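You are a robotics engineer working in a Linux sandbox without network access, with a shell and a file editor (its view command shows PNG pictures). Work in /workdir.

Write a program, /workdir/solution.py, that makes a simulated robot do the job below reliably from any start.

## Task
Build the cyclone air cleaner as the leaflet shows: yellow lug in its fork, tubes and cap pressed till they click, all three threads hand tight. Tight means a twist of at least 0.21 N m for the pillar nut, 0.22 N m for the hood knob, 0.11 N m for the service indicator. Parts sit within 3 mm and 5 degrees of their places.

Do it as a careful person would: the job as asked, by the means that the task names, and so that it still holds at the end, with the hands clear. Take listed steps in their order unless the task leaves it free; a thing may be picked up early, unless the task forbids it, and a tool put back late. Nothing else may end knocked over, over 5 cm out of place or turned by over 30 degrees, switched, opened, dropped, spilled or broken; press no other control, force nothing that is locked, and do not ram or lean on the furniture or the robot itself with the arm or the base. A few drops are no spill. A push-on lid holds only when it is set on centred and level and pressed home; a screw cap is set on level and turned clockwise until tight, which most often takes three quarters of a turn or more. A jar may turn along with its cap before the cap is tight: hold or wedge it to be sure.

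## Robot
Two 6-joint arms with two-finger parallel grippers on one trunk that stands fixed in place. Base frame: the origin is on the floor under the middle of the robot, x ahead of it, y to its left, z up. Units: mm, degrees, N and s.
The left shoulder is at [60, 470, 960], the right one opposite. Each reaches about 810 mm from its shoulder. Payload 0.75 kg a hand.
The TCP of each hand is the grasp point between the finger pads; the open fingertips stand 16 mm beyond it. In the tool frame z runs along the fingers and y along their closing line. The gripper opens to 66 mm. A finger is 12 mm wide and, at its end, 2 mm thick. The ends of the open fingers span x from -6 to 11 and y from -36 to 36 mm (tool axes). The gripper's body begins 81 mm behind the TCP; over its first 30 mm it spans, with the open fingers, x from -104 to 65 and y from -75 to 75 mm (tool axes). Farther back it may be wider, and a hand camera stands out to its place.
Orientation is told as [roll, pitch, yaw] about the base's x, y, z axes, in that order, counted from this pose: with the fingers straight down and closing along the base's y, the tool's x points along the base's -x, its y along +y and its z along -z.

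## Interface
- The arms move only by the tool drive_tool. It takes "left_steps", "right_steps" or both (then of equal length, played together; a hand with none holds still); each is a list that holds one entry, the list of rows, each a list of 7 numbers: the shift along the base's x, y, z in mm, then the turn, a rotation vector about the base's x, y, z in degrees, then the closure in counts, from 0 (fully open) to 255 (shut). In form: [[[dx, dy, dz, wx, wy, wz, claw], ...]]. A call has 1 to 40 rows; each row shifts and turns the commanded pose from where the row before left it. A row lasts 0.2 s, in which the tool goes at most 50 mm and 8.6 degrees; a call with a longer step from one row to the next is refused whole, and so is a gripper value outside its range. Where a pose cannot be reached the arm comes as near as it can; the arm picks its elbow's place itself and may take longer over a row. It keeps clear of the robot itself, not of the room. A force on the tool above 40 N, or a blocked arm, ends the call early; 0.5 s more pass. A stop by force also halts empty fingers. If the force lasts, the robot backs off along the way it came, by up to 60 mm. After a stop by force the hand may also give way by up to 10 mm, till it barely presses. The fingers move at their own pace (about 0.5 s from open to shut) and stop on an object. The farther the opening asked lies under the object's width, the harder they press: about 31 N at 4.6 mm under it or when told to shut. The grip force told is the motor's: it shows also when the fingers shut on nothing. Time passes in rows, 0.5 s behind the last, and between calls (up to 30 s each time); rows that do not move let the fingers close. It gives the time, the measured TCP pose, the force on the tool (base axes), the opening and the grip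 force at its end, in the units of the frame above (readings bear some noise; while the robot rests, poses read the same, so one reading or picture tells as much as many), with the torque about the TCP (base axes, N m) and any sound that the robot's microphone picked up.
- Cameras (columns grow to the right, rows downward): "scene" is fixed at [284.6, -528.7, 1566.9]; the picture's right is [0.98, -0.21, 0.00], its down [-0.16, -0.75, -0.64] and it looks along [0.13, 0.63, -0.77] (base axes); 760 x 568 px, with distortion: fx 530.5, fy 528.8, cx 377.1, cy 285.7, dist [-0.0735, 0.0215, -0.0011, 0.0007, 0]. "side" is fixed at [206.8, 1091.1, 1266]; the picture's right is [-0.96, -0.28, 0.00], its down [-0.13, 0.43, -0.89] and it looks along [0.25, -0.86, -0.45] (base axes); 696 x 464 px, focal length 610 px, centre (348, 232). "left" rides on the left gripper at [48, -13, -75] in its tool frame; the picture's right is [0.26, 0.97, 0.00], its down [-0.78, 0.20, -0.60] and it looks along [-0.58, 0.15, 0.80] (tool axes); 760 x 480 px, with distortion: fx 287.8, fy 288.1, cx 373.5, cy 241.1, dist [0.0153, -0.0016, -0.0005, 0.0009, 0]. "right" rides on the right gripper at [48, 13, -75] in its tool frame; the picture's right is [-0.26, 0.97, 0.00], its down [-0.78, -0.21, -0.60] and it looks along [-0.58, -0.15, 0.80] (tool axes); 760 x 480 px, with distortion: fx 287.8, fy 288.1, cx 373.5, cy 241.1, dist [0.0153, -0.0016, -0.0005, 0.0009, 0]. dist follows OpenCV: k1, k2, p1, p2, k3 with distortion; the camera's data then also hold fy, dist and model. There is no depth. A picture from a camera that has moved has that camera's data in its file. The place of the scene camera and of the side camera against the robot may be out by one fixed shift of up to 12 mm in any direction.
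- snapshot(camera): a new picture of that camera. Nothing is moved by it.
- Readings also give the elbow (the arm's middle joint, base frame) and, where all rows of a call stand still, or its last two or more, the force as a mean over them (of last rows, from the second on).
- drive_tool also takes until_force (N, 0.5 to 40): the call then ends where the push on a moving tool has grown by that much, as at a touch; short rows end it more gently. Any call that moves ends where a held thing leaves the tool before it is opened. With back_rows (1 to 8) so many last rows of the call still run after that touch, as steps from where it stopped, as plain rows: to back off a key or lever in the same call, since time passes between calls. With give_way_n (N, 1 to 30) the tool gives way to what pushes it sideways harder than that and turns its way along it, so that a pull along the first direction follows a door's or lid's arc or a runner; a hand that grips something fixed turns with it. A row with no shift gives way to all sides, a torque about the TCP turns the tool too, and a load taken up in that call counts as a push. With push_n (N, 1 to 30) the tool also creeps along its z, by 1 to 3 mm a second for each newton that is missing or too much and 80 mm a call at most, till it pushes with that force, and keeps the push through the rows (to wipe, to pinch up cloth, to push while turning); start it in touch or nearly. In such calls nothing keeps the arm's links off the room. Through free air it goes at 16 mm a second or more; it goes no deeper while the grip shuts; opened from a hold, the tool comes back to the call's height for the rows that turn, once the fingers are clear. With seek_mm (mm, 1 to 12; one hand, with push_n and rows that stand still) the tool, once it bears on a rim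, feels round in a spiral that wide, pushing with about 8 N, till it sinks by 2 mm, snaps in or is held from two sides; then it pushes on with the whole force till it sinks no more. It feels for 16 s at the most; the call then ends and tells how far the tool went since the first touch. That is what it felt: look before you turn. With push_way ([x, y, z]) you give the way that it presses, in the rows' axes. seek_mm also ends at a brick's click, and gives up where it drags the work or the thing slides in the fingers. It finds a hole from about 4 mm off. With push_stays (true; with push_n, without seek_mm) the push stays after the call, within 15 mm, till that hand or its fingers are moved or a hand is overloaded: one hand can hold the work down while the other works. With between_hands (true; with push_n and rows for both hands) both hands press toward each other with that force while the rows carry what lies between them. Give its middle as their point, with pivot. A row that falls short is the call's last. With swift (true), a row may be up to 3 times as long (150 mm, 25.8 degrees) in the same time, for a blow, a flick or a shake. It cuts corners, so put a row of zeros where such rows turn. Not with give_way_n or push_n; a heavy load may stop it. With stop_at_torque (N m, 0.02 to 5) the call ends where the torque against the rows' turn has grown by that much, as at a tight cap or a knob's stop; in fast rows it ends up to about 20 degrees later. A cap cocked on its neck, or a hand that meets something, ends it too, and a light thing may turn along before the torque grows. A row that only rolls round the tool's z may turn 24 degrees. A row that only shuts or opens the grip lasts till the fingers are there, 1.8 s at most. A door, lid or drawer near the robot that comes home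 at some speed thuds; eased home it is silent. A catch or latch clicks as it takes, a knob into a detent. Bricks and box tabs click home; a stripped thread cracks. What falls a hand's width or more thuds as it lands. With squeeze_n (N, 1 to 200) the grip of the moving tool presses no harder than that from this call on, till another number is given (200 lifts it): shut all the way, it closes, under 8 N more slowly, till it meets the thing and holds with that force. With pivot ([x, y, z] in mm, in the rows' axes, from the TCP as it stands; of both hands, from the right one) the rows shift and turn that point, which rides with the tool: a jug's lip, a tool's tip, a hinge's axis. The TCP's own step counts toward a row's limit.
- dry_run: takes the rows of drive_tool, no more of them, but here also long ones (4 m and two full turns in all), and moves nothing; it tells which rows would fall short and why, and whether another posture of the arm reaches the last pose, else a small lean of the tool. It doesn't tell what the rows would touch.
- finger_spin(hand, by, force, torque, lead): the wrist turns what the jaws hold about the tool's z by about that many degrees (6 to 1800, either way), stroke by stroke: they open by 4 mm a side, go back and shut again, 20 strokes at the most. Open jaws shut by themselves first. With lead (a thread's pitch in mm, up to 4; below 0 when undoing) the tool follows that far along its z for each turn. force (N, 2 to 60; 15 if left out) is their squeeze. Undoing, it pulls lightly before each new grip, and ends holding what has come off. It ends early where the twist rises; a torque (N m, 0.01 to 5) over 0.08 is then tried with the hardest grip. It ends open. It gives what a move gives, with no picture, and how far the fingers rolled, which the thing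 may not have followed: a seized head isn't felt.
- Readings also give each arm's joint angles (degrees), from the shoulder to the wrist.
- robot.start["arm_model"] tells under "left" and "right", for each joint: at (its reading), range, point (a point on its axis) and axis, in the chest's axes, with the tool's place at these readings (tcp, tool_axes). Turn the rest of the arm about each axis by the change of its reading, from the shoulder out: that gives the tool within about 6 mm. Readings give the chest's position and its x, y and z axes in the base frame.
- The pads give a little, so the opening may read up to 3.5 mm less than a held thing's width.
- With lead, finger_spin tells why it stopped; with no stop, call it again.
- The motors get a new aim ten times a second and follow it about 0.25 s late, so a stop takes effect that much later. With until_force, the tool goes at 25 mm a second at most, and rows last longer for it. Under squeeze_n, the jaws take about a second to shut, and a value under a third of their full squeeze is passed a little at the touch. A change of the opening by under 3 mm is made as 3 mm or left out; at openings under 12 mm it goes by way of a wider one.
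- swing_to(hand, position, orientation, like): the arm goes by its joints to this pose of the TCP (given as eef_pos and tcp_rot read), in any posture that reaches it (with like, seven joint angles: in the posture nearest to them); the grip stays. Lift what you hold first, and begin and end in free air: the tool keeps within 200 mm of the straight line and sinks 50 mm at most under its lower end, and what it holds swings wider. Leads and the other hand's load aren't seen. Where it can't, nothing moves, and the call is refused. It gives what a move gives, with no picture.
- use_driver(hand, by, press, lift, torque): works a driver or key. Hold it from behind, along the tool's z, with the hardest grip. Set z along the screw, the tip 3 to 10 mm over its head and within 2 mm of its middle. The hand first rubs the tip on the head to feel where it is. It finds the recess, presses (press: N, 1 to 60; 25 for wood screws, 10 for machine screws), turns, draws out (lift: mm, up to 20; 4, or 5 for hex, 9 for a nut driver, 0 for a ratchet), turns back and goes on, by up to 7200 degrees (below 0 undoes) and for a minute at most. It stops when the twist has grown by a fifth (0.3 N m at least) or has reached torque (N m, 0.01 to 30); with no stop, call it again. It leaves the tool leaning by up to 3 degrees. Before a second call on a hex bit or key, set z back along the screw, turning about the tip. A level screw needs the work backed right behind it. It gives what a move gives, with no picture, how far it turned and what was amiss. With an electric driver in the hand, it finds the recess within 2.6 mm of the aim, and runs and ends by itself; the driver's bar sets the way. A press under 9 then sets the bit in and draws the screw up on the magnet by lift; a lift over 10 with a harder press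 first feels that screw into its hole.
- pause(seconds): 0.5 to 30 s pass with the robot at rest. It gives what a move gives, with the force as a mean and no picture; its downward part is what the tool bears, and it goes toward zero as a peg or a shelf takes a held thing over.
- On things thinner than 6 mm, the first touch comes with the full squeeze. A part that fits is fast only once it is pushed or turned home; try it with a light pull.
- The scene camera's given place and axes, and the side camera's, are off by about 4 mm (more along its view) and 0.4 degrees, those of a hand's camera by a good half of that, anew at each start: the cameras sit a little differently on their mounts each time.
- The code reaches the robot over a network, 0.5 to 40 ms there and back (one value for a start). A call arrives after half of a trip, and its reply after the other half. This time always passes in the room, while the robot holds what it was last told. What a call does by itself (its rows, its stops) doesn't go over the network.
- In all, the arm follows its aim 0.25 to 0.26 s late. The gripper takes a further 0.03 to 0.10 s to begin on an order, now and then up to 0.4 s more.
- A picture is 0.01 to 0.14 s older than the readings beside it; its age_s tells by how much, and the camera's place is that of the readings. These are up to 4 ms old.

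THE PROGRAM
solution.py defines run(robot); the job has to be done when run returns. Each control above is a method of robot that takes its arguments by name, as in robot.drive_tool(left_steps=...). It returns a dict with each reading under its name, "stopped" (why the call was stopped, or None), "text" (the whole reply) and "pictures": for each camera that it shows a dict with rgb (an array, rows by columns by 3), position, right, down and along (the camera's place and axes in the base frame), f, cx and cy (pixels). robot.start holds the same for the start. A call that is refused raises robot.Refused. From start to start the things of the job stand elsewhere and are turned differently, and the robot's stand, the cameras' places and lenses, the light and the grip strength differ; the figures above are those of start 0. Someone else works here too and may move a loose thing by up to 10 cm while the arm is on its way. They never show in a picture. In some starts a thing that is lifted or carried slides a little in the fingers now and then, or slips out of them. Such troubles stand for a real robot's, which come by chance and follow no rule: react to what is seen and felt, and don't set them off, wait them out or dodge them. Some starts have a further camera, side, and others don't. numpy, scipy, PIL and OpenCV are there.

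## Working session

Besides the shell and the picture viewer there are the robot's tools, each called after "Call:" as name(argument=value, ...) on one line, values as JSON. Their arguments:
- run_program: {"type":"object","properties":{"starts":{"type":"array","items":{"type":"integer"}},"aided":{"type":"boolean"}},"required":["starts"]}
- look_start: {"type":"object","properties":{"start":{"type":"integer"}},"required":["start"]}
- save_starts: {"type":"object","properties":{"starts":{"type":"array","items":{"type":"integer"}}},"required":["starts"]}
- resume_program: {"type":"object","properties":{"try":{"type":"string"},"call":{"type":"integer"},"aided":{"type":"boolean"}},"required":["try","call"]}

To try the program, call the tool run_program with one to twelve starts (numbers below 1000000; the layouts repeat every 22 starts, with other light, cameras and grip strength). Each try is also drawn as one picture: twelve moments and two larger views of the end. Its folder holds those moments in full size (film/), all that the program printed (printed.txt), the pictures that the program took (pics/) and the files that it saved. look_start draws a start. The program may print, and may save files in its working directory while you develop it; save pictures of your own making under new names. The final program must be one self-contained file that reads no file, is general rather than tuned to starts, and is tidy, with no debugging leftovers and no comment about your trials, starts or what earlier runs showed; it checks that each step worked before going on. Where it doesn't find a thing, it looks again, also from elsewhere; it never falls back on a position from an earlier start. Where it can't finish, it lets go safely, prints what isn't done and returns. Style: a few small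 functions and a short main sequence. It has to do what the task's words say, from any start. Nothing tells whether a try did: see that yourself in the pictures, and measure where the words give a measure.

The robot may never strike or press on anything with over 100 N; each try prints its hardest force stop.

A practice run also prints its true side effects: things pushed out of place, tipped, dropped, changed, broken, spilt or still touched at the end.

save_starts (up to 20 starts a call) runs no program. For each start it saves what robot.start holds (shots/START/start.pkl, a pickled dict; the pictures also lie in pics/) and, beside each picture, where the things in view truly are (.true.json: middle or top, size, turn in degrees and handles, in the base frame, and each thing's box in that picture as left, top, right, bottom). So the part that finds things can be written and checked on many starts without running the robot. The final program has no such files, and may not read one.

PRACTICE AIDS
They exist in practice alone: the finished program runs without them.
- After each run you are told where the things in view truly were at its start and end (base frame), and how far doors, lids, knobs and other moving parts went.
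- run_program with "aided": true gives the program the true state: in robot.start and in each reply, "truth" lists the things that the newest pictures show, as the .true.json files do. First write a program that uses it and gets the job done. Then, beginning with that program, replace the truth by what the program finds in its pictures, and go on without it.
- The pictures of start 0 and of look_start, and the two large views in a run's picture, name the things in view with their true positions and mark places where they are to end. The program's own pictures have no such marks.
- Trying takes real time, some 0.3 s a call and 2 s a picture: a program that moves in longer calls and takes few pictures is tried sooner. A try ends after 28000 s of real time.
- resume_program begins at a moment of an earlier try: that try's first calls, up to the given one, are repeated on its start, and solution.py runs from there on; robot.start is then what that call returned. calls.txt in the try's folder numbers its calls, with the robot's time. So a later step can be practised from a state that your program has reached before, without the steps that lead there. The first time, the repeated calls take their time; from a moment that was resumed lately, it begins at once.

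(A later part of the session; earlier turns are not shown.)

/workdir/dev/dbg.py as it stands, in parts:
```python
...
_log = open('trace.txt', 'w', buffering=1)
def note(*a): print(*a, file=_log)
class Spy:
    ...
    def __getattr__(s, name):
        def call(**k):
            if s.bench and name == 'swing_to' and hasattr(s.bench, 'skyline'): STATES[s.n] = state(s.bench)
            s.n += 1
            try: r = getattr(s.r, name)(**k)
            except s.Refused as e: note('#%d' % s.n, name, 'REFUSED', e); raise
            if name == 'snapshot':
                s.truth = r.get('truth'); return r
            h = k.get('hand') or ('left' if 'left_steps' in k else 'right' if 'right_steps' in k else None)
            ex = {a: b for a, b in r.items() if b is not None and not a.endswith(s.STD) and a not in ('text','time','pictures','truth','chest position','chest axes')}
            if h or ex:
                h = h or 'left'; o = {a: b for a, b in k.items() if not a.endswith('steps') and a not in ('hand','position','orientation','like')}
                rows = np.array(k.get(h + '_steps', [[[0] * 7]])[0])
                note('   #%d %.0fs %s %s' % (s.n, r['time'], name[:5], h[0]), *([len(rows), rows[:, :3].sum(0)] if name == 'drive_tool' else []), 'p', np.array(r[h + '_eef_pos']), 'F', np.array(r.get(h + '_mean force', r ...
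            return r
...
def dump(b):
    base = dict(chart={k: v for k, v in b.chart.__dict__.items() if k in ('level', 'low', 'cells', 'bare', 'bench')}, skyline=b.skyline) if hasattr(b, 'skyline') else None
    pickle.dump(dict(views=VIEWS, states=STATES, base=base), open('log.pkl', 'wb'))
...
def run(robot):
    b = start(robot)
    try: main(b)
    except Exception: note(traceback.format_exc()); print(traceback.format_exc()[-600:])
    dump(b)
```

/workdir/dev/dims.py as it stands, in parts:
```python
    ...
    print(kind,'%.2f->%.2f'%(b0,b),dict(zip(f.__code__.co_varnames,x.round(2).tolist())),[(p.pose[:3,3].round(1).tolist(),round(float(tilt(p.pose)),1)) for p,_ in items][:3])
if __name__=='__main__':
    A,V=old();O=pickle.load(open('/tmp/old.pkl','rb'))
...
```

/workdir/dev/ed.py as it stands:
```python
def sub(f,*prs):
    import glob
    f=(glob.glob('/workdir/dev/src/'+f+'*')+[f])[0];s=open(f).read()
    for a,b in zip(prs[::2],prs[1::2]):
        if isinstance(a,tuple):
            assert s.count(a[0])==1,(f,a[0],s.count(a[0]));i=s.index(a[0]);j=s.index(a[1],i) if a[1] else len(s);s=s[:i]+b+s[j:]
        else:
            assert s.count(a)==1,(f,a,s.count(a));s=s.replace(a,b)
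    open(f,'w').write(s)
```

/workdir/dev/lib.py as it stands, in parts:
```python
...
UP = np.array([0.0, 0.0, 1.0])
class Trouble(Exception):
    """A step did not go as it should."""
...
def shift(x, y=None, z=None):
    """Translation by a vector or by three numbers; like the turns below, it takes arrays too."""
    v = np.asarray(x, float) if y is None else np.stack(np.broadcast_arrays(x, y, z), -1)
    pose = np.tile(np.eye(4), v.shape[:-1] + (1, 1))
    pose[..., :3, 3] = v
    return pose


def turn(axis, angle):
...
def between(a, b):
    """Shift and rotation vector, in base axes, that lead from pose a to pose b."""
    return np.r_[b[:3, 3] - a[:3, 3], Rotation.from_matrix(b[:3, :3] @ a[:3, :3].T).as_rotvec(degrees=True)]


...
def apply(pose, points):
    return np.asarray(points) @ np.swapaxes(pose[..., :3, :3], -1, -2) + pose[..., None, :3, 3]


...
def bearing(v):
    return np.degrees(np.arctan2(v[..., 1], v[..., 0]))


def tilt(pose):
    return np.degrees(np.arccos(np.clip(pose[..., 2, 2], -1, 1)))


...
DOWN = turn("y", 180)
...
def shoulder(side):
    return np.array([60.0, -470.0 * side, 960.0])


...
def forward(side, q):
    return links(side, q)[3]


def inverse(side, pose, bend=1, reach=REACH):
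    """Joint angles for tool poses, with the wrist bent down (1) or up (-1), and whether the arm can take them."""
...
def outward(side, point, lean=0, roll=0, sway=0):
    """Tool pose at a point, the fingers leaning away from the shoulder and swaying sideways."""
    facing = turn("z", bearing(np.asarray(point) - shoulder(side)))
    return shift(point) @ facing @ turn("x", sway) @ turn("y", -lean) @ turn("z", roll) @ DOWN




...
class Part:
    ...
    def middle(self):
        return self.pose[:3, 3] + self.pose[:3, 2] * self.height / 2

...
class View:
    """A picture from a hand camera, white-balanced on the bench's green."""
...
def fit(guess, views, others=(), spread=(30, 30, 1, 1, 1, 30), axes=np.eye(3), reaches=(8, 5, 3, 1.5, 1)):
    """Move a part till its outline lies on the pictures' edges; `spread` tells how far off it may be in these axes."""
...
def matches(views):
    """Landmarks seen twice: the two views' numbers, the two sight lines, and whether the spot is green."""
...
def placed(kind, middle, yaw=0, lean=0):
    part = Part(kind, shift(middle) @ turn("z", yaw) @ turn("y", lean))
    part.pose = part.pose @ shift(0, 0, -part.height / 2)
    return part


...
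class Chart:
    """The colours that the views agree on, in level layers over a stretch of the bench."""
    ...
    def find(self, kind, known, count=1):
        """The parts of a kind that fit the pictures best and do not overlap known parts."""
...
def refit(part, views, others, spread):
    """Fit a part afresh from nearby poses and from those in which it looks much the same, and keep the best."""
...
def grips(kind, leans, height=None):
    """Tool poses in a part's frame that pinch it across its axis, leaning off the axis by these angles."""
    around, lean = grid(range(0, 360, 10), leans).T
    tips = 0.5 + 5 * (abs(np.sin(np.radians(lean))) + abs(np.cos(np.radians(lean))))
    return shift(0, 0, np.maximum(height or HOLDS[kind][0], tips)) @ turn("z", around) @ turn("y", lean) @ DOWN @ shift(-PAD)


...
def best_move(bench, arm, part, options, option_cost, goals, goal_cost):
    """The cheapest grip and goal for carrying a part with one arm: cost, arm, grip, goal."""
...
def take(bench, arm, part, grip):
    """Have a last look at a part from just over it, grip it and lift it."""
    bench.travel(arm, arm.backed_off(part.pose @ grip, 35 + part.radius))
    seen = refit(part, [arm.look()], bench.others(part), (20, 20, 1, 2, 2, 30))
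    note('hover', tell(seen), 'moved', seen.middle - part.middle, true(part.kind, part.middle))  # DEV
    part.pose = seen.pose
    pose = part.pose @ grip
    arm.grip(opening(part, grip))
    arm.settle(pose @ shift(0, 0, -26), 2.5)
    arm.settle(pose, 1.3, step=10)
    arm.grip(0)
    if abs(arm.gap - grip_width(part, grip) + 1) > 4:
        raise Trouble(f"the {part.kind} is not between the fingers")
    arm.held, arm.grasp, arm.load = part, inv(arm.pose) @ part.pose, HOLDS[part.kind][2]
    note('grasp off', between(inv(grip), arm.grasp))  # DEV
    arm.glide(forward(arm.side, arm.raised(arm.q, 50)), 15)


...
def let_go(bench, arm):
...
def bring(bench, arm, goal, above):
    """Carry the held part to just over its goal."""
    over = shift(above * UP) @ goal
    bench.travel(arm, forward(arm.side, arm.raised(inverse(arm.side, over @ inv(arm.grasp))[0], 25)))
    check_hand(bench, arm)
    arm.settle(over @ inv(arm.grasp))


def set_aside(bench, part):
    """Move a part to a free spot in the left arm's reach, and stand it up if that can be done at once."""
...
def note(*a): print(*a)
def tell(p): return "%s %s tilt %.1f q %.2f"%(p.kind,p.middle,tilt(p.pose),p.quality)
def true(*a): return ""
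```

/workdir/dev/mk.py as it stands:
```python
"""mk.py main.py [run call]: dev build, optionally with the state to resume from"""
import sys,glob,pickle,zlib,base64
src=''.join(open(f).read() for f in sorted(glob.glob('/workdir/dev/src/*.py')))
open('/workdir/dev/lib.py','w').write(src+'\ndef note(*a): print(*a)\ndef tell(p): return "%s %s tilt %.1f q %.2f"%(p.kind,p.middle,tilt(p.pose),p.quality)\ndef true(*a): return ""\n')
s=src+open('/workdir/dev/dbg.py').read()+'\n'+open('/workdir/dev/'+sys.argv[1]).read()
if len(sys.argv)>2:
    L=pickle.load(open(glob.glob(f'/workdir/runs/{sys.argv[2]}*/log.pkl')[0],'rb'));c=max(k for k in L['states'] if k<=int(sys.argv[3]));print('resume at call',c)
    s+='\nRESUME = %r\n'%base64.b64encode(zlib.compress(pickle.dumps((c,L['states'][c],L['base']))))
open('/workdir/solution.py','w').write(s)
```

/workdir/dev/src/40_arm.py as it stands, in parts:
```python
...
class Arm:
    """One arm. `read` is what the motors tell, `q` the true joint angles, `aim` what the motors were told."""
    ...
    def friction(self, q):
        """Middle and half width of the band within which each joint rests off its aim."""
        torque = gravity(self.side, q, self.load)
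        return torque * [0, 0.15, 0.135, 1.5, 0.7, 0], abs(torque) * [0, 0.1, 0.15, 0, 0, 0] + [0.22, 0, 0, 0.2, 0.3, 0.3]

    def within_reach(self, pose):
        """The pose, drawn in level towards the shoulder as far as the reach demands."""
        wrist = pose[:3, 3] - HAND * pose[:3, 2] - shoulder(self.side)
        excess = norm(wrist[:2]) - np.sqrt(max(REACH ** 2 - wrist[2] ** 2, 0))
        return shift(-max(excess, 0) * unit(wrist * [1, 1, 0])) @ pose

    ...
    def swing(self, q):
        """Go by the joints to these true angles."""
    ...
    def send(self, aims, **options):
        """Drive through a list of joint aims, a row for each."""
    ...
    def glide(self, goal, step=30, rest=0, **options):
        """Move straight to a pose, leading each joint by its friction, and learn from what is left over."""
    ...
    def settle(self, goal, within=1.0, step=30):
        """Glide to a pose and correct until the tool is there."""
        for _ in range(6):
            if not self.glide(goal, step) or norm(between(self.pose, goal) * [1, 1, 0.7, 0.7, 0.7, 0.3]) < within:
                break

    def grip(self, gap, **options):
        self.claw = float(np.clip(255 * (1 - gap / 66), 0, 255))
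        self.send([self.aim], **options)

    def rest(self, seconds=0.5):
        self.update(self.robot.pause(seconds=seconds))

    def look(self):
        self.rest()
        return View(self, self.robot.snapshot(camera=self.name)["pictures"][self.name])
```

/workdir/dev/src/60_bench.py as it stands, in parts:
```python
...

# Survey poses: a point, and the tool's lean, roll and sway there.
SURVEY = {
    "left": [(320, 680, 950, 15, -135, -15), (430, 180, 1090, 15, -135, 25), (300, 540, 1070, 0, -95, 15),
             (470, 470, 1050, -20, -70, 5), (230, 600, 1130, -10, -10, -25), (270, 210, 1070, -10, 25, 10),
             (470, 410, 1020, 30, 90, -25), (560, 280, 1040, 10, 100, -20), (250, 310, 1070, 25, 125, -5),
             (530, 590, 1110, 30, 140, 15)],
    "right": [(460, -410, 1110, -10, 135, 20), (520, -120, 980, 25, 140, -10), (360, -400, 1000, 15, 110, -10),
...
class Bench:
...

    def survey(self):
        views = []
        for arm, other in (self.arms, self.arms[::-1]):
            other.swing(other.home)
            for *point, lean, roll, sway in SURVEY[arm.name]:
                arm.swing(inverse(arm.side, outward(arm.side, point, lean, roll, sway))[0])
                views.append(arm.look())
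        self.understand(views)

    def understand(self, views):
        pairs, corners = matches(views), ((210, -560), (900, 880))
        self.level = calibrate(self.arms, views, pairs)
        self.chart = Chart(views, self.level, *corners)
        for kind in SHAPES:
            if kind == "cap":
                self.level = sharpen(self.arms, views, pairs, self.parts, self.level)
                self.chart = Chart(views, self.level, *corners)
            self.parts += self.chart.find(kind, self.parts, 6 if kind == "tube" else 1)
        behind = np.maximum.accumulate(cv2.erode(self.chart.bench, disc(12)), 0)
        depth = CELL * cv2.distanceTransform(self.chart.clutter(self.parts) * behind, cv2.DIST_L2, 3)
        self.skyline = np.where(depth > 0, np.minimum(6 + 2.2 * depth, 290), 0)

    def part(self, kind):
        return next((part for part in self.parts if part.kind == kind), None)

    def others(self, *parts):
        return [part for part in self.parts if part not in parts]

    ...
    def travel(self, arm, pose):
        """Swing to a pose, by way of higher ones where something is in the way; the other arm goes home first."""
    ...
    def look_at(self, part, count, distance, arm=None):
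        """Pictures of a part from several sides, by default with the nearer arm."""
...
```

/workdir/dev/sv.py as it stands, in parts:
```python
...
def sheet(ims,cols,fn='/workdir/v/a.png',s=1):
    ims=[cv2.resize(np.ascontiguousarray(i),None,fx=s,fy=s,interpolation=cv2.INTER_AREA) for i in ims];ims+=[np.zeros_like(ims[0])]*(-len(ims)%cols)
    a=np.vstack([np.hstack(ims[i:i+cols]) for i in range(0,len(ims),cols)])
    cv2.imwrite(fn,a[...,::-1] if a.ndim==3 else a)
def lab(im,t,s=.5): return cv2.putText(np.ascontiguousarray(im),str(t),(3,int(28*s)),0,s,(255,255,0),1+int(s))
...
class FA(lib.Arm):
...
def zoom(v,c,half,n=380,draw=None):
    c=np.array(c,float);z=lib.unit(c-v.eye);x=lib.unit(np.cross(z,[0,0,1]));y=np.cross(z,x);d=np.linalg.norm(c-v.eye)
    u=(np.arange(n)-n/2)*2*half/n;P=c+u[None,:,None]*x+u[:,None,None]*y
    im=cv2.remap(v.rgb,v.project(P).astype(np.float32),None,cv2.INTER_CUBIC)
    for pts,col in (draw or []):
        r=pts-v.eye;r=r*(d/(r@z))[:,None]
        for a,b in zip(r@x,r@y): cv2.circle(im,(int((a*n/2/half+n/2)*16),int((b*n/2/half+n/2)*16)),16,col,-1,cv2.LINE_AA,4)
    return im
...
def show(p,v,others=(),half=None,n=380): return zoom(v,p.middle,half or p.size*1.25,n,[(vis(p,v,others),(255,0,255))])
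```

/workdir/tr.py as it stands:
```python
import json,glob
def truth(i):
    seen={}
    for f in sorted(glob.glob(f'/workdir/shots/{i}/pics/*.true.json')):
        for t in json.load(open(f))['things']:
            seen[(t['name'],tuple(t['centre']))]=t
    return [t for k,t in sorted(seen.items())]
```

View /workdir/start0/pics/000_scene.png

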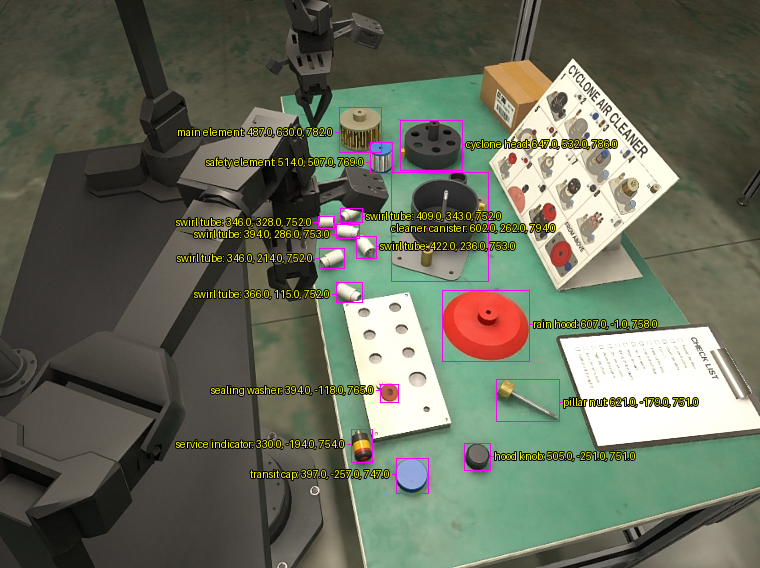

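```bash
cd /workdir/dev; cat > /tmp/p.py <<'EOF'
import sys; sys.path.insert(0,'/workdir/dev')
from ed import sub
sub('60',
('    def survey(self):','        self.level = calibrate'),
'''    def tour(self):
        views = []
        for arm, other in (self.arms, self.arms[::-1]):
            other.swing(other.home)
            for *point, lean, roll, sway in SURVEY[arm.name]:
                arm.swing(inverse(arm.side, outward(arm.side, point, lean, roll, sway))[0])
                views.append(arm.look())
        return views

    def survey(self):
        views = self.tour()
        pairs, corners = matches(views), CORNERS
''',
'# Survey poses:', 'CORNERS = (210, -560), (900, 880)\n# Survey poses:')
open('/workdir/dev/src/60_bench.py','a').write('''
    def search(self, part):
        """Find a part that is not where it was thought to be: nearby, or else anywhere on the bench."""
        place, reach = part.middle[:2], 125 + part.size
        views = self.look_at(placed("washer", (*place, self.level + 15)), 4, 300)
        found = Chart(views, self.level, place - reach, place + reach).find(part.kind, self.others(part))
        note('SEARCH', [tell(p) for p in found], true(part.kind, part.middle))  # DEV
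        if not found or found[0].quality < 0.3:
            for arm in self.arms:
                self.travel(arm, forward(arm.side, arm.home))
            found = Chart(views + self.tour(), self.level, *CORNERS).find(part.kind, self.others(part))
        if not found:
            raise Trouble(f"the {part.kind} is nowhere to be seen")
        part.pose = found[0].pose
''')
sub('70', '''    seen = refit(part, [arm.look()], bench.others(part), (20, 20, 1, 2, 2, 30))
''','''    seen = fit(part, [arm.look()], bench.others(part), (20, 20, 1, 2, 2, 30))
''', '''    part.pose = seen.pose
    pose = part.pose @ grip
''','''    if seen.quality < 0.25:
        raise Trouble(f"the {part.kind} has moved")
    part.pose = seen.pose
    pose = part.pose @ grip
''')
EOF
python /tmp/p.py
cat > e3.py <<'EOF'
def see(b,p,n=2,d=170,arm=None,spread=(20,20,10,10,10,20)):
    V=b.look_at(p,n,d,arm);f=fit(p,V,b.others(p),spread);C=b.part('canister');note('SEE',tell(f),'moved',f.middle-p.middle,'in can',(inv(C.pose)@f.pose)[:3,3],true(p.kind,p.middle),true('canister'));p.pose=f.pose
def rel(A,goal,t=''): note('  rel',t,between(goal,A.pose@A.grasp),'F',A.force)
def fetch(b,kind,at,leans=(0,),part=None,height=None):
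    A=b.left;p=part or b.part(kind);C=b.part('canister');o=grips(kind,leans,height)
    G=shift(apply(C.pose,at)[0])@turn('z',np.arange(0,360,10 if kind!='head' else 400)+bearing(C.pose[:,0]))
    for _ in range(4):
        try:
            m=best_move(b,A,p,o,(tilt(o@DOWN)/20)**2,G,0)
            if m[0]==np.inf: set_aside(b,p);continue
            note('FETCH',kind,m[0]);take(b,A,p,m[2]);return m[3]
        except Trouble as e: note('TROUBLE',e);b.search(p)
def push(A,rows=10,**k):
    A.send([A.aim]*rows,**k);A.aim=A.read-A.friction(A.q)[0]
EOF
cat > m1.py <<'EOF'
def main(b):
    A=b.left
    g=fetch(b,'cap',(110.5,0,61));bring(b,A,g,6);rel(A,g)
    for z in(2,-1,-4,-8): A.glide(shift(0,0,z)@g@inv(A.grasp),3);rel(A,g,z)
    push(A,push_n=28,seek_mm=4);rel(A,g,'pushed');A.rest();rel(A,g);let_go(b,A);see(b,b.part('cap'))
    g=fetch(b,'safety element',(0,0,8));bring(b,A,g,108);rel(A,g)
    for z in(80,60): A.settle(shift(0,0,z)@g@inv(A.grasp),step=10);rel(A,g,z)
    for z in(50,44,36,25,15,10,5,0,-4): A.glide(shift(0,0,z)@g@inv(A.grasp),5);rel(A,g,z)
    let_go(b,A);see(b,b.part('safety element'))
    g=fetch(b,'main element',(0,0,8));bring(b,A,g,108);rel(A,g)
    for z in(80,50): A.settle(shift(0,0,z)@g@inv(A.grasp),step=10);rel(A,g,z)
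    for z in(42,34,25,15,10,5,0,-4): A.glide(shift(0,0,z)@g@inv(A.grasp),5);rel(A,g,z)
    let_go(b,A);see(b,b.part('main element'),d=220)
    b.travel(A,forward(A.side,A.home))
EOF
cat e3.py m1.py > e.py; python mk.py e.py 011 999
cat > tr.sh <<'EOF'
#!/bin/bash
# tr.sh run : the trace without routine calls
grep -v '^   #.*gap [0-9.]* *$' /workdir/runs/$1*/trace.txt | grep -v ' view ' | cut -c1-${2:-260}
EOF
chmod +x tr.sh
```

```text
resume at call 91
```

Call:
resume_program(try="011_start0", call=91, aided=true)

```text
start 0: the program ran to its end; ended at 302 s after 149 calls; force stops 0; side effects: none; picture: runs/013_start0/film.png
truly, at the start (base frame, mm): cleaner canister middle [602.0, 262.0, 794.0], turned 57.0 degrees; safety element middle [514.0, 507.0, 769.0], turned -169.0 degrees; main element middle [487.0, 630.0, 782.0], turned 91.0 degrees; sealing washer middle [394.0, -118.0, 765.0], turned -81.0 degrees; cyclone head middle [647.0, 532.0, 786.0], turned -97.0 degrees; rain hood middle [607.0, -1.0, 758.0], turned -87.0 degrees; pillar nut middle [621.0, -179.0, 751.0], turned -130.0 degrees; hood knob middle [505.0, -251.0, 751.0], turned 6.0 degrees; service indicator middle [330.0, -194.0, 754.0], turned 91.0 degrees; transit cap middle [397.0, -257.0, 747.0], turned 86.0 degrees; swirl tube middle [346.0, 214.0, 752.0], turned -68.0 degrees; swirl tube middle [409.0, 343.0, 752.0], turned -57.0 degrees; swirl tube middle [366.0, 115.0, 752.0], turned 45.0 degrees; swirl tube middle [346.0, 328.0, 752.0], turned -101.0 degrees; swirl tube middle [422.0, 236.0, 753.0], turned 178.0 degrees; swirl tube middle [394.0, 286.0, 753.0], turned 44.0 degrees
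truly, at the end (base frame, mm): cleaner canister middle [538.0, 311.0, 794.0], turned 60.0 degrees; safety element middle [536.0, 313.0, 777.0], turned 165.0 degrees; main element middle [537.0, 312.0, 790.0], turned 49.0 degrees; sealing washer middle [394.0, -118.0, 765.0], turned -81.0 degrees; cyclone head middle [647.0, 532.0, 786.0], turned -97.0 degrees; rain hood middle [607.0, -1.0, 758.0], turned -87.0 degrees; pillar nut middle [621.0, -179.0, 751.0], turned -130.0 degrees; hood knob middle [505.0, -251.0, 751.0], turned 6.0 degrees; service indicator middle [330.0, -194.0, 754.0], turned 91.0 degrees; transit cap middle [591.0, 407.0, 799.0], turned -21.0 degrees; swirl tube middle [346.0, 214.0, 752.0], turned -68.0 degrees; swirl tube middle [409.0, 343.0, 752.0], turned -57.0 degrees; swirl tube middle [366.0, 115.0, 752.0], turned 45.0 degrees; swirl tube middle [346.0, 328.0, 752.0], turned -101.0 degrees; swirl tube middle [403.0, 234.0, 752.0], turned -164.0 degrees; swirl tube middle [394.0, 286.0, 753.0], turned 44.0 degrees
```

```bash
cd /workdir/dev; ./tr.sh 013 400
```

```text
ASIDE cap [ 398.1 -254.8  745.6] tilt 1.7 yaw -0.0 q 0.60 right cost 7.1 lean 15 [415.8  36.3 755.9]
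hover cap [ 397.2 -250.6  745.6] tilt 1.7 yaw 0.0 q 0.01 moved [-0.9  4.1 -0. ] TRUE cap [336.0, -327.0, 747.0] yaw 80.0 tilt 0
TROUBLE the cap has moved
SEARCH ['cap [ 337.4 -325.1  745.2] tilt 1.2 yaw -0.0 q 0.60'] TRUE cap [336.0, -327.0, 747.0] yaw 80.0 tilt 0
ASIDE cap [ 337.4 -325.1  745.2] tilt 1.2 yaw -0.0 q 0.60 right cost 7.2 lean 15 [415.8  36.3 755.9]
hover cap [ 337.2 -324.7  745.3] tilt 1.0 yaw -0.4 q 0.44 moved [-0.2  0.4  0.1] TRUE cap [336.0, -327.0, 747.0] yaw 80.0 tilt 0
grasp off [ 0.5 -0.9  0.4 -0.   0.1  0. ]
in hand q 0.64 [ 0.1  1.  -1.2 -0.1  0.2 -0. ] cap [418.5  37.4 810.5] tilt 1.2 yaw 149.9 q 0.64 TRUE cap [418.0, 35.0, 813.0] yaw -134.0 tilt 1
FETCH cap 2.0504891399157406
hover cap [416.4  36.8 763.5] tilt 0.7 yaw 150.2 q 0.66 moved [ 1.4  0.2 -0.5] TRUE cap [415.0, 35.0, 765.0] yaw -134.0 tilt 0
grasp off [-0.3  0.2 -0.5 -0.2 -0.2  0.1]
in hand q 0.62 [-0.4  0.4 -0.2 -0.   0.2  0. ] cap [595.2 412.6 848.4] tilt 1.0 yaw -109.8 q 0.62 TRUE cap [595.0, 409.0, 852.0] yaw -33.0 tilt 1
  rel  [0.1 0.2 5.7 0.1 0.  0.4] F [-3.1  1.   0.7]
  rel 2 [-0.6  0.5  2.6  0.1  0.1  0.1] F [1.5 0.  1.6]
  rel -1 [-0.3  0.2 -0.7  0.1  0.1  0.1] F [1.1 0.4 1.3]
  rel -4 [-0.5 -0.5 -4.5 -0.2  0.2 -0.3] F [ 0.1 -0.1  0.4]
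  rel -8 [ 0.1 -0.7 -7.5 -0.3 -0.1 -0.3] F [0.7 0.2 1. ]
   #153 212s drive l 10 [0. 0. 0.] p [595.5 408.9 807.3] F [-1.  1.  9.] Mz -0.04 gap 47.1 {'push_n': 28, 'seek_mm': 4} {'the left tool went since the first touch': [0.6, -0.4, -0.8]}
  rel pushed [  1.   -0.5 -12.5   0.2   0.6  -0.4] F [-1.5  0.8  9.1]
  rel  [  1.   -0.5 -12.5   0.2   0.6  -0.3] F [-11.2   1.    8.1]
SEE cap [591.5 410.6 796.5] tilt 4.0 yaw -110.0 q 0.50 moved [-0.7 -0.5  2. ] in can [109.7  -0.3  50.5] TRUE cap [591.0, 407.0, 799.0] yaw -21.0 tilt 0 TRUE canister [538.0, 311.0, 794.0] yaw 60.0 tilt 0
FETCH safety element 0.06955938459674584
hover safety element [513.4 509.9 766.9] tilt 0.4 yaw 6.0 q 0.52 moved [-0.1  0.6  0.1] TRUE safety element [514.0, 507.0, 769.0] yaw -169.0 tilt 0
grasp off [ 0.3  0.1 -0.3 -0.1  0.1  0.1]
in hand q 0.59 [-0.4  0.4 -0.1  0.1 -0.4  0. ] safety element [537.8 314.  917.4] tilt 1.1 yaw -19.8 q 0.59 TRUE safety element [537.0, 311.0, 919.0] yaw 166.0 tilt 1
  rel  [  0.4   0.2 109.1   0.   -0.    0.3] F [ 1.  -1.1 -1.5]
  rel 80 [-0.7  0.7 79.5  0.   0.1 -0.1] F [ 1.4  0.1 -2.1]
  rel 60 [ 0.6 -0.2 59.9  0.1 -0.   0.2] F [ 3.9 -1.2 -1.2]
  rel 50 [-0.6  1.4 49.1  0.1  0.1  0.1] F [1.3 0.3 1.7]
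  rel 44 [-0.4 -0.8 42.5 -0.2 -0.1 -0. ] F [-1.3  0.4  0.6]
  rel 36 [-0.2 -1.  36.  -0.1  0.   0. ] F [-0.1 -0.5  0.6]
  rel 25 [-0.9 -0.4 25.8 -0.   0.1  0. ] F [0.5 0.4 0.8]
  rel 15 [-0.9 -0.6 14.8 -0.   0.1 -0.1] F [ 0.7 -0.3  1.1]
  rel 10 [ 0.3  0.7  9.8 -0.1  0.  -0.1] F [1.2 0.3 1. ]
  rel 5 [ 0.3  0.8  5.7 -0.1  0.1 -0.1] F [ 0.4 -0.3  1.8]
  rel 0 [-0.4  0.2 -0.5  0.3  0.2  0.4] F [-0.7  0.6  3.5]
  rel -4 [ 0.7  0.4 -1.   0.  -0.  -0.4] F [-4.   1.  12.4]
SEE safety element [536.  315.7 775.4] tilt 0.8 yaw -20.1 q 0.50 moved [-0.9 -0.3  0.6] in can [-0.4  0.4  7.5] TRUE safety element [536.0, 313.0, 777.0] yaw 165.0 tilt 0 TRUE canister [538.0, 311.0, 794.0] yaw 60.0 tilt 0
FETCH main element 0.12362625981678806
hover main element [485.6 633.2 780. ] tilt 0.3 yaw 0.0 q 0.71 moved [-0.4  0.5  0.2] TRUE main element [487.0, 630.0, 782.0] yaw 91.0 tilt 0
grasp off [ 1.3  0.8 -0.3 -0.1  0.3  0.1]
in hand q 0.61 [ 0.  -0.1 -0.   0.  -0.2 -0. ] main element [536.9 313.5 929.8] tilt 1.1 yaw -39.9 q 0.61 TRUE main element [536.0, 310.0, 932.0] yaw 49.0 tilt 1
  rel  [ -0.7   0.3 107.2   0.    0.3   0.1] F [0.4 0.  0.1]
  rel 80 [ 1.  -0.  80.3 -0.  -0.4 -0.2] F [ 5.6 -1.8 -1.1]
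  rel 50 [-0.3  0.8 50.3  0.1 -0.1 -0. ] F [ 1.2 -0.5  0.7]
  rel 42 [-0.8  1.1 41.3  0.1 -0.1 -0. ] F [1.2 0.5 0. ]
  rel 34 [-1.1 -0.1 32.1  0.   0.4 -0.1] F [-1.6  0.4 -0.2]
  rel 25 [ 0.5 -0.5 26.5 -0.   0.2  0.3] F [0.6 0.  0.6]
  rel 15 [ 0.7 -0.3 15.9 -0.1 -0.   0.2] F [ 0.1 -0.4 -1. ]
  rel 10 [ 0.9 -0.2  9.9 -0.1 -0.2 -0.1] F [ 0.1 -0.2 -0.3]
  rel 5 [-0.6  0.5  4.5  0.   0.2 -0.1] F [ 0.2 -0.4 -0.3]
  rel 0 [-0.6  0.4 -0.6  0.1  0.3 -0.1] F [-1.  -0.7 -0.1]
  rel -4 [ 2.  -0.2 -1.1 -0.1 -0.3 -0.1] F [-0.9  0.2 10.5]
SEE main element [537.1 314.9 788.5] tilt 0.2 yaw -39.8 q 0.57 moved [-0.9 -0.5  0.8] in can [-0.3 -1.   7.7] TRUE main element [537.0, 312.0, 790.0] yaw 49.0 tilt 0 TRUE canister [538.0, 311.0, 794.0] yaw 60.0 tilt 0
```

```bash
cd /workdir/dev; grep -n -A3 '^ *153' ../runs/013_start0/calls.txt | cut -c1-600; sed -n 1,5p ../runs/013_start0/calls.txt | cut -c1-300; grep -n 'push_n' ../runs/013_start0/calls.txt | cut -c1-700; grep ' view ' ../runs/013_start0/trace.txt | tr '\n' ' '; cat ../shots/0/pics/000_scene.true.json 2>/dev/null | head -c 2500; ls ../shots/0 ../shots/0/pics
```

```text
153:153 212.1 s drive_tool
154-154 213.1 s pause
155-155 214.7 s drive_tool
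156-156 216.0 s drive_tool
1 2.2 s swing_to
2 5.4 s swing_to
3 6.5 s pause
4 6.5 s snapshot
5 9.2 s swing_to
   #95 view 0    #98 view 1    #101 view 2    #104 view 3    #107 view 4    #110 view 5    #119 view 6    #130 view 7    #146 view 8    #160 view 9    #163 view 10    #166 view 11    #176 view 12    #199 view 13    #203 view 14    #207 view 15    #216 view 16    #236 view 17    #239 view 18 {"time_s": 0.0, "things": [{"name": "cleaner canister", "centre": [602.0, 262.0, 794.0], "size": [280.0, 156.0, 108.0], "yaw": 57.0, "tilt": 0, "foot_top_z": [740.0, 848.0], "box": [391, 172, 488, 281]}, {"name": "safety element", "centre": [514.0, 507.0, 769.0], "size": [52.0, 52.0, 58.0], "yaw": -169.0, "tilt": 0, "foot_top_z": [740.0, 798.0], "box": [370, 142, 392, 173]}, {"name": "main element", "centre": [487.0, 630.0, 782.0], "size": [104.0, 104.0, 84.0], "yaw": 91.0, "tilt": 0, "foot_top_z": [740.0, 824.0], "box": [339, 107, 381, 152]}, {"name": "sealing washer", "centre": [394.0, -118.0, 765.0], "size": [30.0, 30.0, 5.0], "yaw": -81.0, "tilt": 17, "foot_top_z": [756.0, 773.0], "box": [380, 384, 398, 402]}, {"name": "cyclone head", "centre": [647.0, 532.0, 786.0], "size": [140.0, 150.0, 92.0], "yaw": -97.0, "tilt": 0, "foot_top_z": [740.0, 832.0], "box": [400, 120, 462, 170]}, {"name": "rain hood", "centre": [607.0, -1.0, 758.0], "size": [164.0, 164.0, 36.0], "yaw": -87.0, "tilt": 0, "foot_top_z": [740.0, 776.0], "box": [442, 290, 529, 361]}, {"name": "pillar nut", "centre": [621.0, -179.0, 751.0], "size": [30.0, 30.0, 107.0], "yaw": -130.0, "tilt": 97, "foot_top_z": [725.0, 776.0], "box": [496, 379, 559, 421]}, {"name": "hood knob", "centre": [505.0, -251.0, 751.0], "size": [36.0, 36.0, 22.0], "yaw": 6.0, "tilt": 0, "foot_top_z": [740.0, 762.0], "box": [464, 443, 490, 470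]}, {"name": "service indicator", "centre": [330.0, -194.0, 754.0], "size": [28.0, 28.0, 47.0], "yaw": 91.0, "tilt": 90, "foot_top_z": [740.0, 768.0], "box": [351, 429, 372, 462]}, {"name": "transit cap", "centre": [397.0, -257.0, 747.0], "size": [49.0, 49.0, 15.0], "yaw": 86.0, "tilt": 0, "foot_top_z": [740.0, 755.0], "box": [396, 458, 428, 493]}, {"name": "swirl tube", "centre": [346.0, 214.0, 752.0], "size": [27.0, 27.0, 46.0], "yaw": -68.0, "tilt": 90, "foot_top_z": [735.0, 770.0], "box": [319, 248, 344, 268]}, {"name": "swirl tube", "centre": [409.0, 343.0, 752.0], "size": [27.0, 27.0, 46.0], "yaw": -57.0, "tilt": 90, "foot_top_z": [735.0, 770.0], "box": [340, 208, 362, 222]}, {"name": "swirl tube", "centre": [366.0, 115.0, 752.0], "size": [27.0, 27.0, 46.0], "yaw": 45.0, "tilt": 90, "foot_top_z": [735.0, 770.0], "box": [336, 282, 362, 302]}, {"name": "swirl tube", "centre": [346.0, 328.0, 752.0], "size": [27.0, 27.0, 46.0], "yaw": -101.0, "tilt": 90, "foot_top_z": [735.0, 770.0], "box": [318, 216, 334, 228]}, {"name": "swirl tube", "centre": [422.0, 236.0, 753.0], "size": [27../shots/0:
pics
start.pkl

../shots/0/pics:
000_left.json
000_left.png
000_left.true.json
000_right.json
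000_right.png
000_right.true.json
000_scene.json
000_scene.png
000_scene.true.json
000_side.json
000_side.png
000_side.true.json
```

View /workdir/runs/013_start0/film.png

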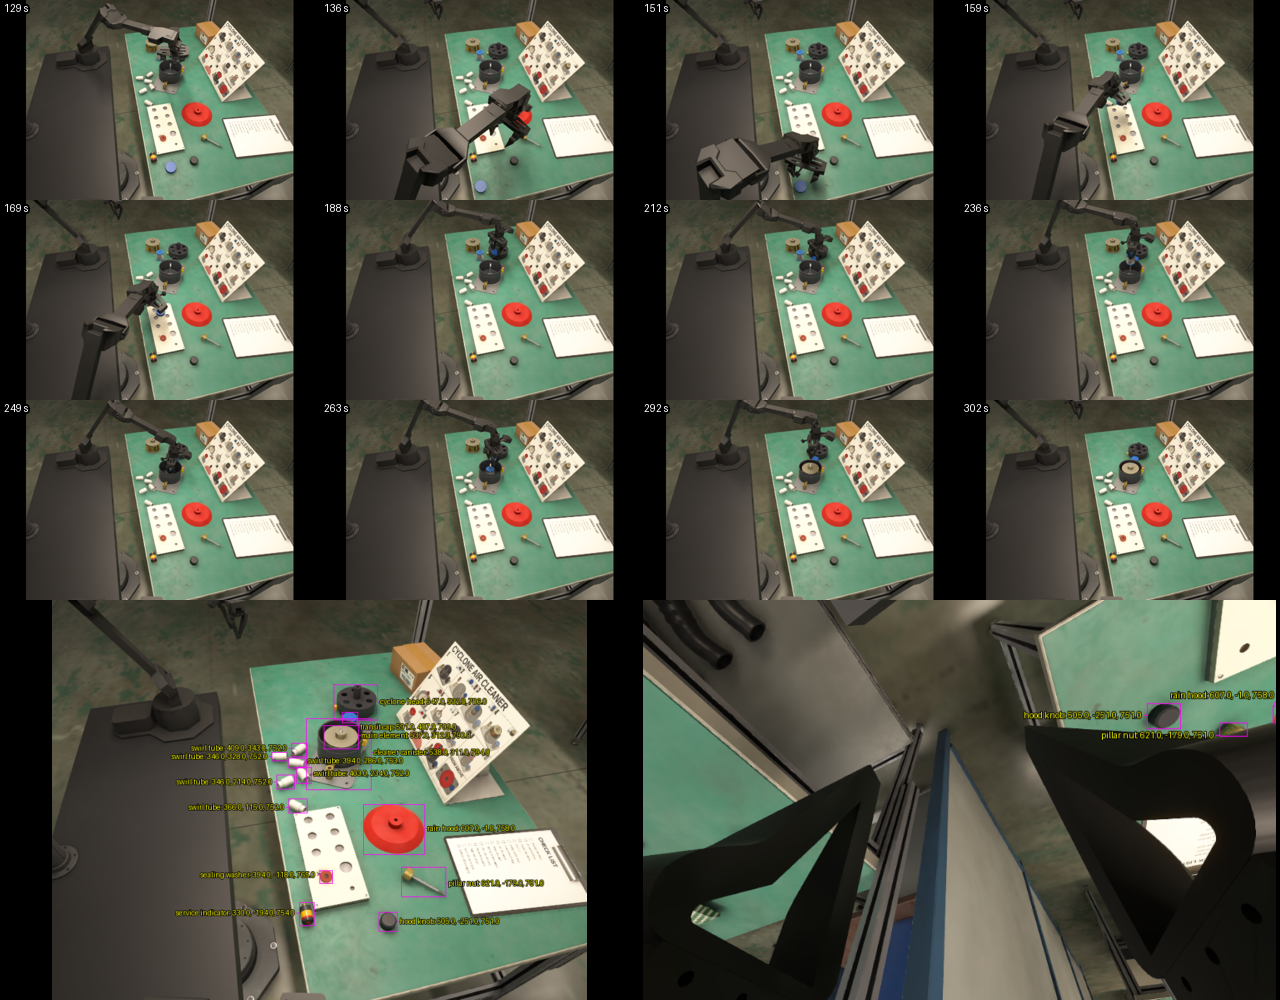

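```bash
cd /workdir/dev; python - <<'EOF'
from ed import sub
sub('dbg.py',"""            return r
        return call""","""            if ex or name == 'finger_spin': TEXTS.write('#%d %s\\n\\n' % (s.n, r['text']))
            return r
        return call""","def note(*a)","TEXTS = open('texts.txt', 'w', buffering=1)\ndef note(*a)")
EOF
cat > m1.py <<'EOF'
def main(b):
    A=b.left;p=b.part('cap');top=p.pose[:3,3]+UP*p.height
    g=outward(A.side,top)@shift(-3.6,0,-16)
    b.travel(A,shift(0,0,30)@g);A.grip(20);A.settle(shift(0,0,3)@g)
    for z in (-1,-4,-8): A.glide(shift(0,0,z)@g,3);note('  ',z,between(g,A.pose),A.force)
    push(A,15,push_n=20);note('  ',between(g,A.pose),A.force)
    push(A,15,push_n=30);note('  ',between(g,A.pose),A.force)
    A.glide(shift(0,0,30)@g);note('  ',between(shift(0,0,30)@g,A.pose),A.force);A.grip(66)
    see(b,p)
    g=fetch(b,'washer',(0,0,92));bring(b,A,g,22);rel(A,g)
    for z in(18,15,12,8,4,0,-3): A.glide(shift(0,0,z)@g@inv(A.grasp),3);rel(A,g,z)
    A.look();let_go(b,A);see(b,b.part('washer'))
    g=fetch(b,'nut',(0,0,108));bring(b,A,g,6);rel(A,g)
    b.travel(A,A.pose);A.settle(shift(0,0,4)@g@inv(A.grasp))
    for z in(1,-2,-5,-8): A.glide(shift(0,0,z)@g@inv(A.grasp),3);rel(A,g,z)
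    A.look();let_go(b,A);see(b,b.part('nut'),d=200)
    b.travel(A,forward(A.side,A.home))
EOF
cat e3.py m1.py > e.py; python mk.py e.py 013 999
```

```text
resume at call 239
```

Call:
resume_program(try="013_start0", call=239, aided=true)

```text
start 0: the program ran to its end; ended at 409 s after 108 calls; force stops 0; side effects: cy washer is still touched; picture: runs/014_start0/film.png
truly, at the start (base frame, mm): cleaner canister middle [602.0, 262.0, 794.0], turned 57.0 degrees; safety element middle [514.0, 507.0, 769.0], turned -169.0 degrees; main element middle [487.0, 630.0, 782.0], turned 91.0 degrees; sealing washer middle [394.0, -118.0, 765.0], turned -81.0 degrees; cyclone head middle [647.0, 532.0, 786.0], turned -97.0 degrees; rain hood middle [607.0, -1.0, 758.0], turned -87.0 degrees; pillar nut middle [621.0, -179.0, 751.0], turned -130.0 degrees; hood knob middle [505.0, -251.0, 751.0], turned 6.0 degrees; service indicator middle [330.0, -194.0, 754.0], turned 91.0 degrees; transit cap middle [397.0, -257.0, 747.0], turned 86.0 degrees; swirl tube middle [346.0, 214.0, 752.0], turned -68.0 degrees; swirl tube middle [409.0, 343.0, 752.0], turned -57.0 degrees; swirl tube middle [366.0, 115.0, 752.0], turned 45.0 degrees; swirl tube middle [346.0, 328.0, 752.0], turned -101.0 degrees; swirl tube middle [422.0, 236.0, 753.0], turned 178.0 degrees; swirl tube middle [394.0, 286.0, 753.0], turned 44.0 degrees
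truly, at the end (base frame, mm): cleaner canister middle [542.0, 310.0, 794.0], turned 59.0 degrees; safety element middle [539.0, 312.0, 777.0], turned 165.0 degrees; main element middle [539.0, 311.0, 790.0], turned 48.0 degrees; sealing washer middle [266.0, 518.0, 1065.0], turned -12.0 degrees; cyclone head middle [647.0, 532.0, 786.0], turned -97.0 degrees; rain hood middle [607.0, -1.0, 758.0], turned -87.0 degrees; pillar nut middle [621.0, -179.0, 751.0], turned -130.0 degrees; hood knob middle [505.0, -251.0, 751.0], turned 6.0 degrees; service indicator middle [330.0, -194.0, 754.0], turned 91.0 degrees; transit cap middle [596.0, 406.0, 798.0], turned -29.0 degrees; swirl tube middle [346.0, 214.0, 752.0], turned -68.0 degrees; swirl tube middle [409.0, 343.0, 752.0], turned -57.0 degrees; swirl tube middle [366.0, 115.0, 752.0], turned 45.0 degrees; swirl tube middle [346.0, 328.0, 752.0], turned -101.0 degrees; swirl tube middle [405.0, 235.0, 752.0], turned -165.0 degrees; swirl tube middle [394.0, 286.0, 753.0], turned 44.0 degrees
en the fingers

During handling of the above exception, another exception occurred:

Traceback (most recent call last):
  File "solution.py", line 1167, in run
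    try: main(b)
         ~~~~^^^
  File "solution.py", line 1194, in main
    g=fetch(b,'washer',(0,0,92));bring(b,A,g,22);rel(A,g)
  File "solution.py", line 1182, in fetch
    except Trouble as e: note('TROUBLE',e);b.search(p)
                                           ~~~~~~~~^^^
  File "solution.py", line 958, in search
    raise Trouble(f"the {part.kind} is nowhere to be seen")
<run_path>.Trouble: the washer is nowhere to be seen
```

```bash
cd /workdir/dev; ./tr.sh 014 400; head -c 2500 ../runs/014*/texts.txt
```

```text
   -1 [ 0.1  0.4  0.1  0.1 -0.1  0.1] [ 0.7 -1.2  5.8]
   -4 [ 0.4  0.4  0.1  0.1 -0.2  0.1] [-2.1 -0.6  8.2]
   -8 [ 1.2  0.2 -0.1  0.1 -0.4  0.1] [-6.9  0.5 15.9]
   #248 301s drive l 15 [0. 0. 0.] p [596.4 407.8 821. ] F [-11.   1.  20.] Mz -0.02 gap 20.1 {'push_n': 20} {'heard': 'snap'}
   [ 1.6  0.1 -1.2  0.  -0.5  0. ] [-10.9   1.2  20.2]
   #249 305s drive l 15 [0. 0. 0.] p [599.5 407.6 820.9] F [-12.   2.  29.] Mz -0.03 gap 20.1 {'push_n': 30} 
   [ 4.7 -0.1 -1.3 -0.1 -1.4 -0.2] [-12.4   1.6  29.4]
   [ -6.1  -0.1 -30.2   0.    1.7   0.1] [ 3.8 -0.1 -1.3]
SEE cap [595.9 409.3 795.5] tilt 4.0 yaw -110.2 q 0.56 moved [ 4.4 -1.3 -0.9] in can [110.9  -4.8  49.6] TRUE cap [596.0, 406.0, 798.0] yaw -29.0 tilt 0 TRUE canister [542.0, 310.0, 794.0] yaw 59.0 tilt 0
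ASIDE washer [ 394.7 -115.9  762.6] tilt 17.4 yaw 1.4 q 0.67 left cost 4.3 lean 45 [360.  790.  737.9]
hover washer [ 396.7 -116.7  762.8] tilt 17.3 yaw 0.7 q 0.65 moved [ 2.  -0.7  0.3] TRUE washer [394.0, -118.0, 765.0] yaw -81.0 tilt 17
TROUBLE the washer is not between the fingers
SEARCH ['washer [535.1   9.  751.8] tilt 18.9 yaw -0.2 q 0.16'] TRUE washer [267.0, 518.0, 1066.0] yaw -14.0 tilt 27
Traceback (most recent call last):
  File "solution.py", line 1180, in fetch
    if m[0]==np.inf: set_aside(b,p);continue
                     ~~~~~~~~~^^^^^
  File "solution.py", line 1092, in set_aside
    take(bench, arm, part, grip)
    ~~~~^^^^^^^^^^^^^^^^^^^^^^^^
  File "solution.py", line 1045, in take
    raise Trouble(f"the {part.kind} is not between the fingers")
<run_path>.Trouble: the washer is not between the fingers

During handling of the above exception, another exception occurred:

Traceback (most recent call last):
  File "solution.py", line 1167, in run
    try: main(b)
         ~~~~^^^
  File "solution.py", line 1194, in main
    g=fetch(b,'washer',(0,0,92));bring(b,A,g,22);rel(A,g)
  File "solution.py", line 1182, in fetch
    except Trouble as e: note('TROUBLE',e);b.search(p)
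                                           ~~~~~~~~^^^
  File "solution.py", line 958, in search
    raise Trouble(f"the {part.kind} is nowhere to be seen")
<run_path>.Trouble: the washer is nowhere to be seen

#248 time: 301.3
left_eef_pos: [596.4, 407.8, 821.0]
left_tcp_rot: [-0.5, -0.8, -6.4]
left_wrist_force: [-11.3, 1.5, 20.7]
left_mean force: [-10.89, 1.22, 20.19]
left_moment: [0.1, 0.39, -0.02]
left_finger_gap: 20.1
left_grasp_force: 0.4
left_joint angles: [6.4, 45.8, 0.0, 64.9, 0.6, 68.6, -0.3]
left_elbow: [315.1, 441.1, 1127.1]
right_eef_pos: [268.2, -525.8, 1080.7]
right_tcp_rot: [-2.7, 0.5, -14.4]
right_wrist_force: [-0.2, -1.0, -0.3]
right_mean force: [0.06, 0.18, 0.07]
right_moment: [0.02, 0.01, 0.02]
right_finger_gap: 66.0
right_grasp_force: 0.1
right_joint angles: [-12.5, -26.7, 0.0, 111.8, -2.7, 95.5, 1.6]
right_elbow: [-20.0, -452.0, 1255.0]
left joints allow a turn about the tool's z of: [170.0, -170.0]
chest position: [-0.6, -0.1, 960.0]
chest axes: [[1.0, 0.0, 0.0007], [0.0, 1.0, 0.0002], [-0.0007, -0.0002, 1.0]]
heard: snap
```

```bash
cd /workdir/dev; grep -A14 'hover washer' ../runs/014*/trace.txt | cut -c1-200
cat > rv.py <<'EOF'
"""rv.py run n[:kind[:half]] ... : show logged views (whole, or zoomed on a part with its believed outline)"""
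from sv import *
def load(run):
    return pickle.load(open(glob.glob(f'/workdir/runs/{run}*/log.pkl' if '_' not in run else f'/workdir/runs/{run.replace("_","_start")}/log.pkl')[0],'rb'))
def get(L,n):
    r=L['views'][n];a=FA(r['name']);a.read=r['read'];a.gap=r['gap'];a.error=r['error']
    st=r['state'] or next(x['state'] for x in L['views'] if x['state']);st=pickle.loads(st);d=st['arms'][r['name']=='right'];a.gain=d['gain'];a.error=d['error']
    v=lib.View(a,dict(r['pic'],rgb=cv2.imdecode(r['pic']['rgb'],1)));P=[Part(p['kind'],p['pose'],p['quality']) for p in st['parts']]
    v.held=None
    if d['held'] is not None: v.held=P[d['held']];v.held.pose=v.tool@d['grasp']
    v.truth=r['truth'];v.level=st['level'];return v,P
if __name__=='__main__':
    L=load(sys.argv[1]);ims=[]
    for a in sys.argv[2:]:
        n,*k=a.split(':');v,P=get(L,int(n))
        if not k: ims.append(lab(v.rgb.copy(),a));continue
        p=min([p for p in P if p.kind.startswith(k[0].rstrip('-'))],key=lambda p:norm(p.middle-apply(v.tool,[0,0,30])[0]));h=float(k[1]) if k[1:] else p.size*1.5
        ims.append(lab(zoom(v,p.middle,h) if k[0].endswith('-') else show(p,v,[o for o in P if o is not p],h),a))
    if any(i.shape!=ims[0].shape for i in ims): ims=[cv2.resize(i,(570,360)) if i.shape[1]>500 else cv2.copyMakeBorder(cv2.resize(i,(360,360)),0,0,0,210,0) for i in ims]
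    sheet(ims,min(len(ims),2 if ims[0].shape[1]>500 else 3))
EOF
```

```text
hover washer [ 396.7 -116.7  762.8] tilt 17.3 yaw 0.7 q 0.65 moved [ 2.  -0.7  0.3] TRUE washer [394.0, -118.0, 765.0] yaw -81.0 tilt 17
   #262 318s drive l 1 [0. 0. 0.] p [ 382.6 -100.2  838. ] F [ 0. -1.  1.] Mz 0.01 gap 40.9  
   #263 319s drive l 2 [  7.9  -8.7 -34.7] p [ 388.7 -106.7  799.8] F [-4.  5.  1.] Mz 0.02 gap 40.9  
   #264 320s drive l 1 [ 1.1 -1.1 27.5] p [ 391.6 -106.4  808.3] F [ 4. -6. -2.] Mz 0.03 gap 40.9  
   #265 320s drive l 1 [ -4.3   1.8 -31.4] p [ 390.8 -106.   800.3] F [-1.  2.  1.] Mz -0.01 gap 40.9  
   #266 321s drive l 1 [ 3.5 -7.9 38.1] p [ 391.1 -108.7  810.2] F [-1. -0. -2.] Mz 0.0 gap 40.9  
   #267 322s drive l 1 [-1.9  1.  -5.2] p [ 390.6 -110.9  813.6] F [ 4. -6. -1.] Mz -0.01 gap 40.9  
   #268 323s drive l 1 [ -1.5   9.2 -32.7] p [ 388.4 -106.2  801.6] F [ 1. -2.  2.] Mz -0.01 gap 40.9  
   #269 324s drive l 3 [  8.7 -14.9 -14.5] p [ 395.9 -118.2  781.9] F [-3.  6.  1.] Mz 0.01 gap 40.9  
   #270 325s drive l 1 [0. 0. 0.] p [ 396.3 -118.6  781.7] F [-4.  6.  1.] Mz 0.01 gap 23.6  
TROUBLE the washer is not between the fingers
   #271 327s swing l p [ 273.7  517.7 1081.9] F [2. 0. 1.] Mz -0.02 gap 23.6  
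   #272 329s swing r p [ 368.3 -142.1  968.3] F [-3. -3.  0.] Mz -0.02 gap 66.0  
   #274 view 3
   #275 333s swing r p [ 471.9 -150.7  952.5] F [-6. -3. -1.] Mz -0.04 gap 66.0  
```

```bash
cd /workdir/dev; cat > e4.py <<'EOF'
def run(robot):
    rng=np.random.default_rng(1);D=[]
    arms=[Arm(robot,'left'),Arm(robot,'right')]
    def log(A,tag): D.append(dict(side=A.side,tag=tag,aim=A.aim,read=A.read,F=A.force,M=A.reply[A.name+'_moment'],jq=np.delete(A.reply[A.name+'_joint angles'],2),short='short' in A.reply['text'],stopped=A.reply['stopped']))
    for A in arms: A.swing(A.home)
    for A in arms:
        for r,z,lean,roll,sway in ((330,920,0,0,0),(480,900,0,90,0),(580,880,0,0,0),(600,900,45,0,0),(725,890,45,0,0),(640,900,30,-90,30))[::1 if A.side<0 else 2]:
            p=shoulder(A.side)+[r,-A.side*20,z-960];q,ok=inverse(A.side,A.within_reach(outward(A.side,p,lean,roll,sway)));A.swing(q);log(A,'swing');A.rest();log(A,'rest');a0=A.aim
            for k in range(16):
                a=a0+rng.uniform(-1,1,6)*[.9,1.6,1.8,1.5,1.5,1.5];a[2]=max(a[2],24)
                A.send([a]);log(A,'move')
                if k%4==0: A.rest();log(A,'rest')
                if k%4==1: A.send([a]);log(A,'zero')
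        A.swing(A.home)
    pickle.dump(D,open('d.pkl','wb'))
EOF
python mk.py e4.py
```

```text
(no output)
```

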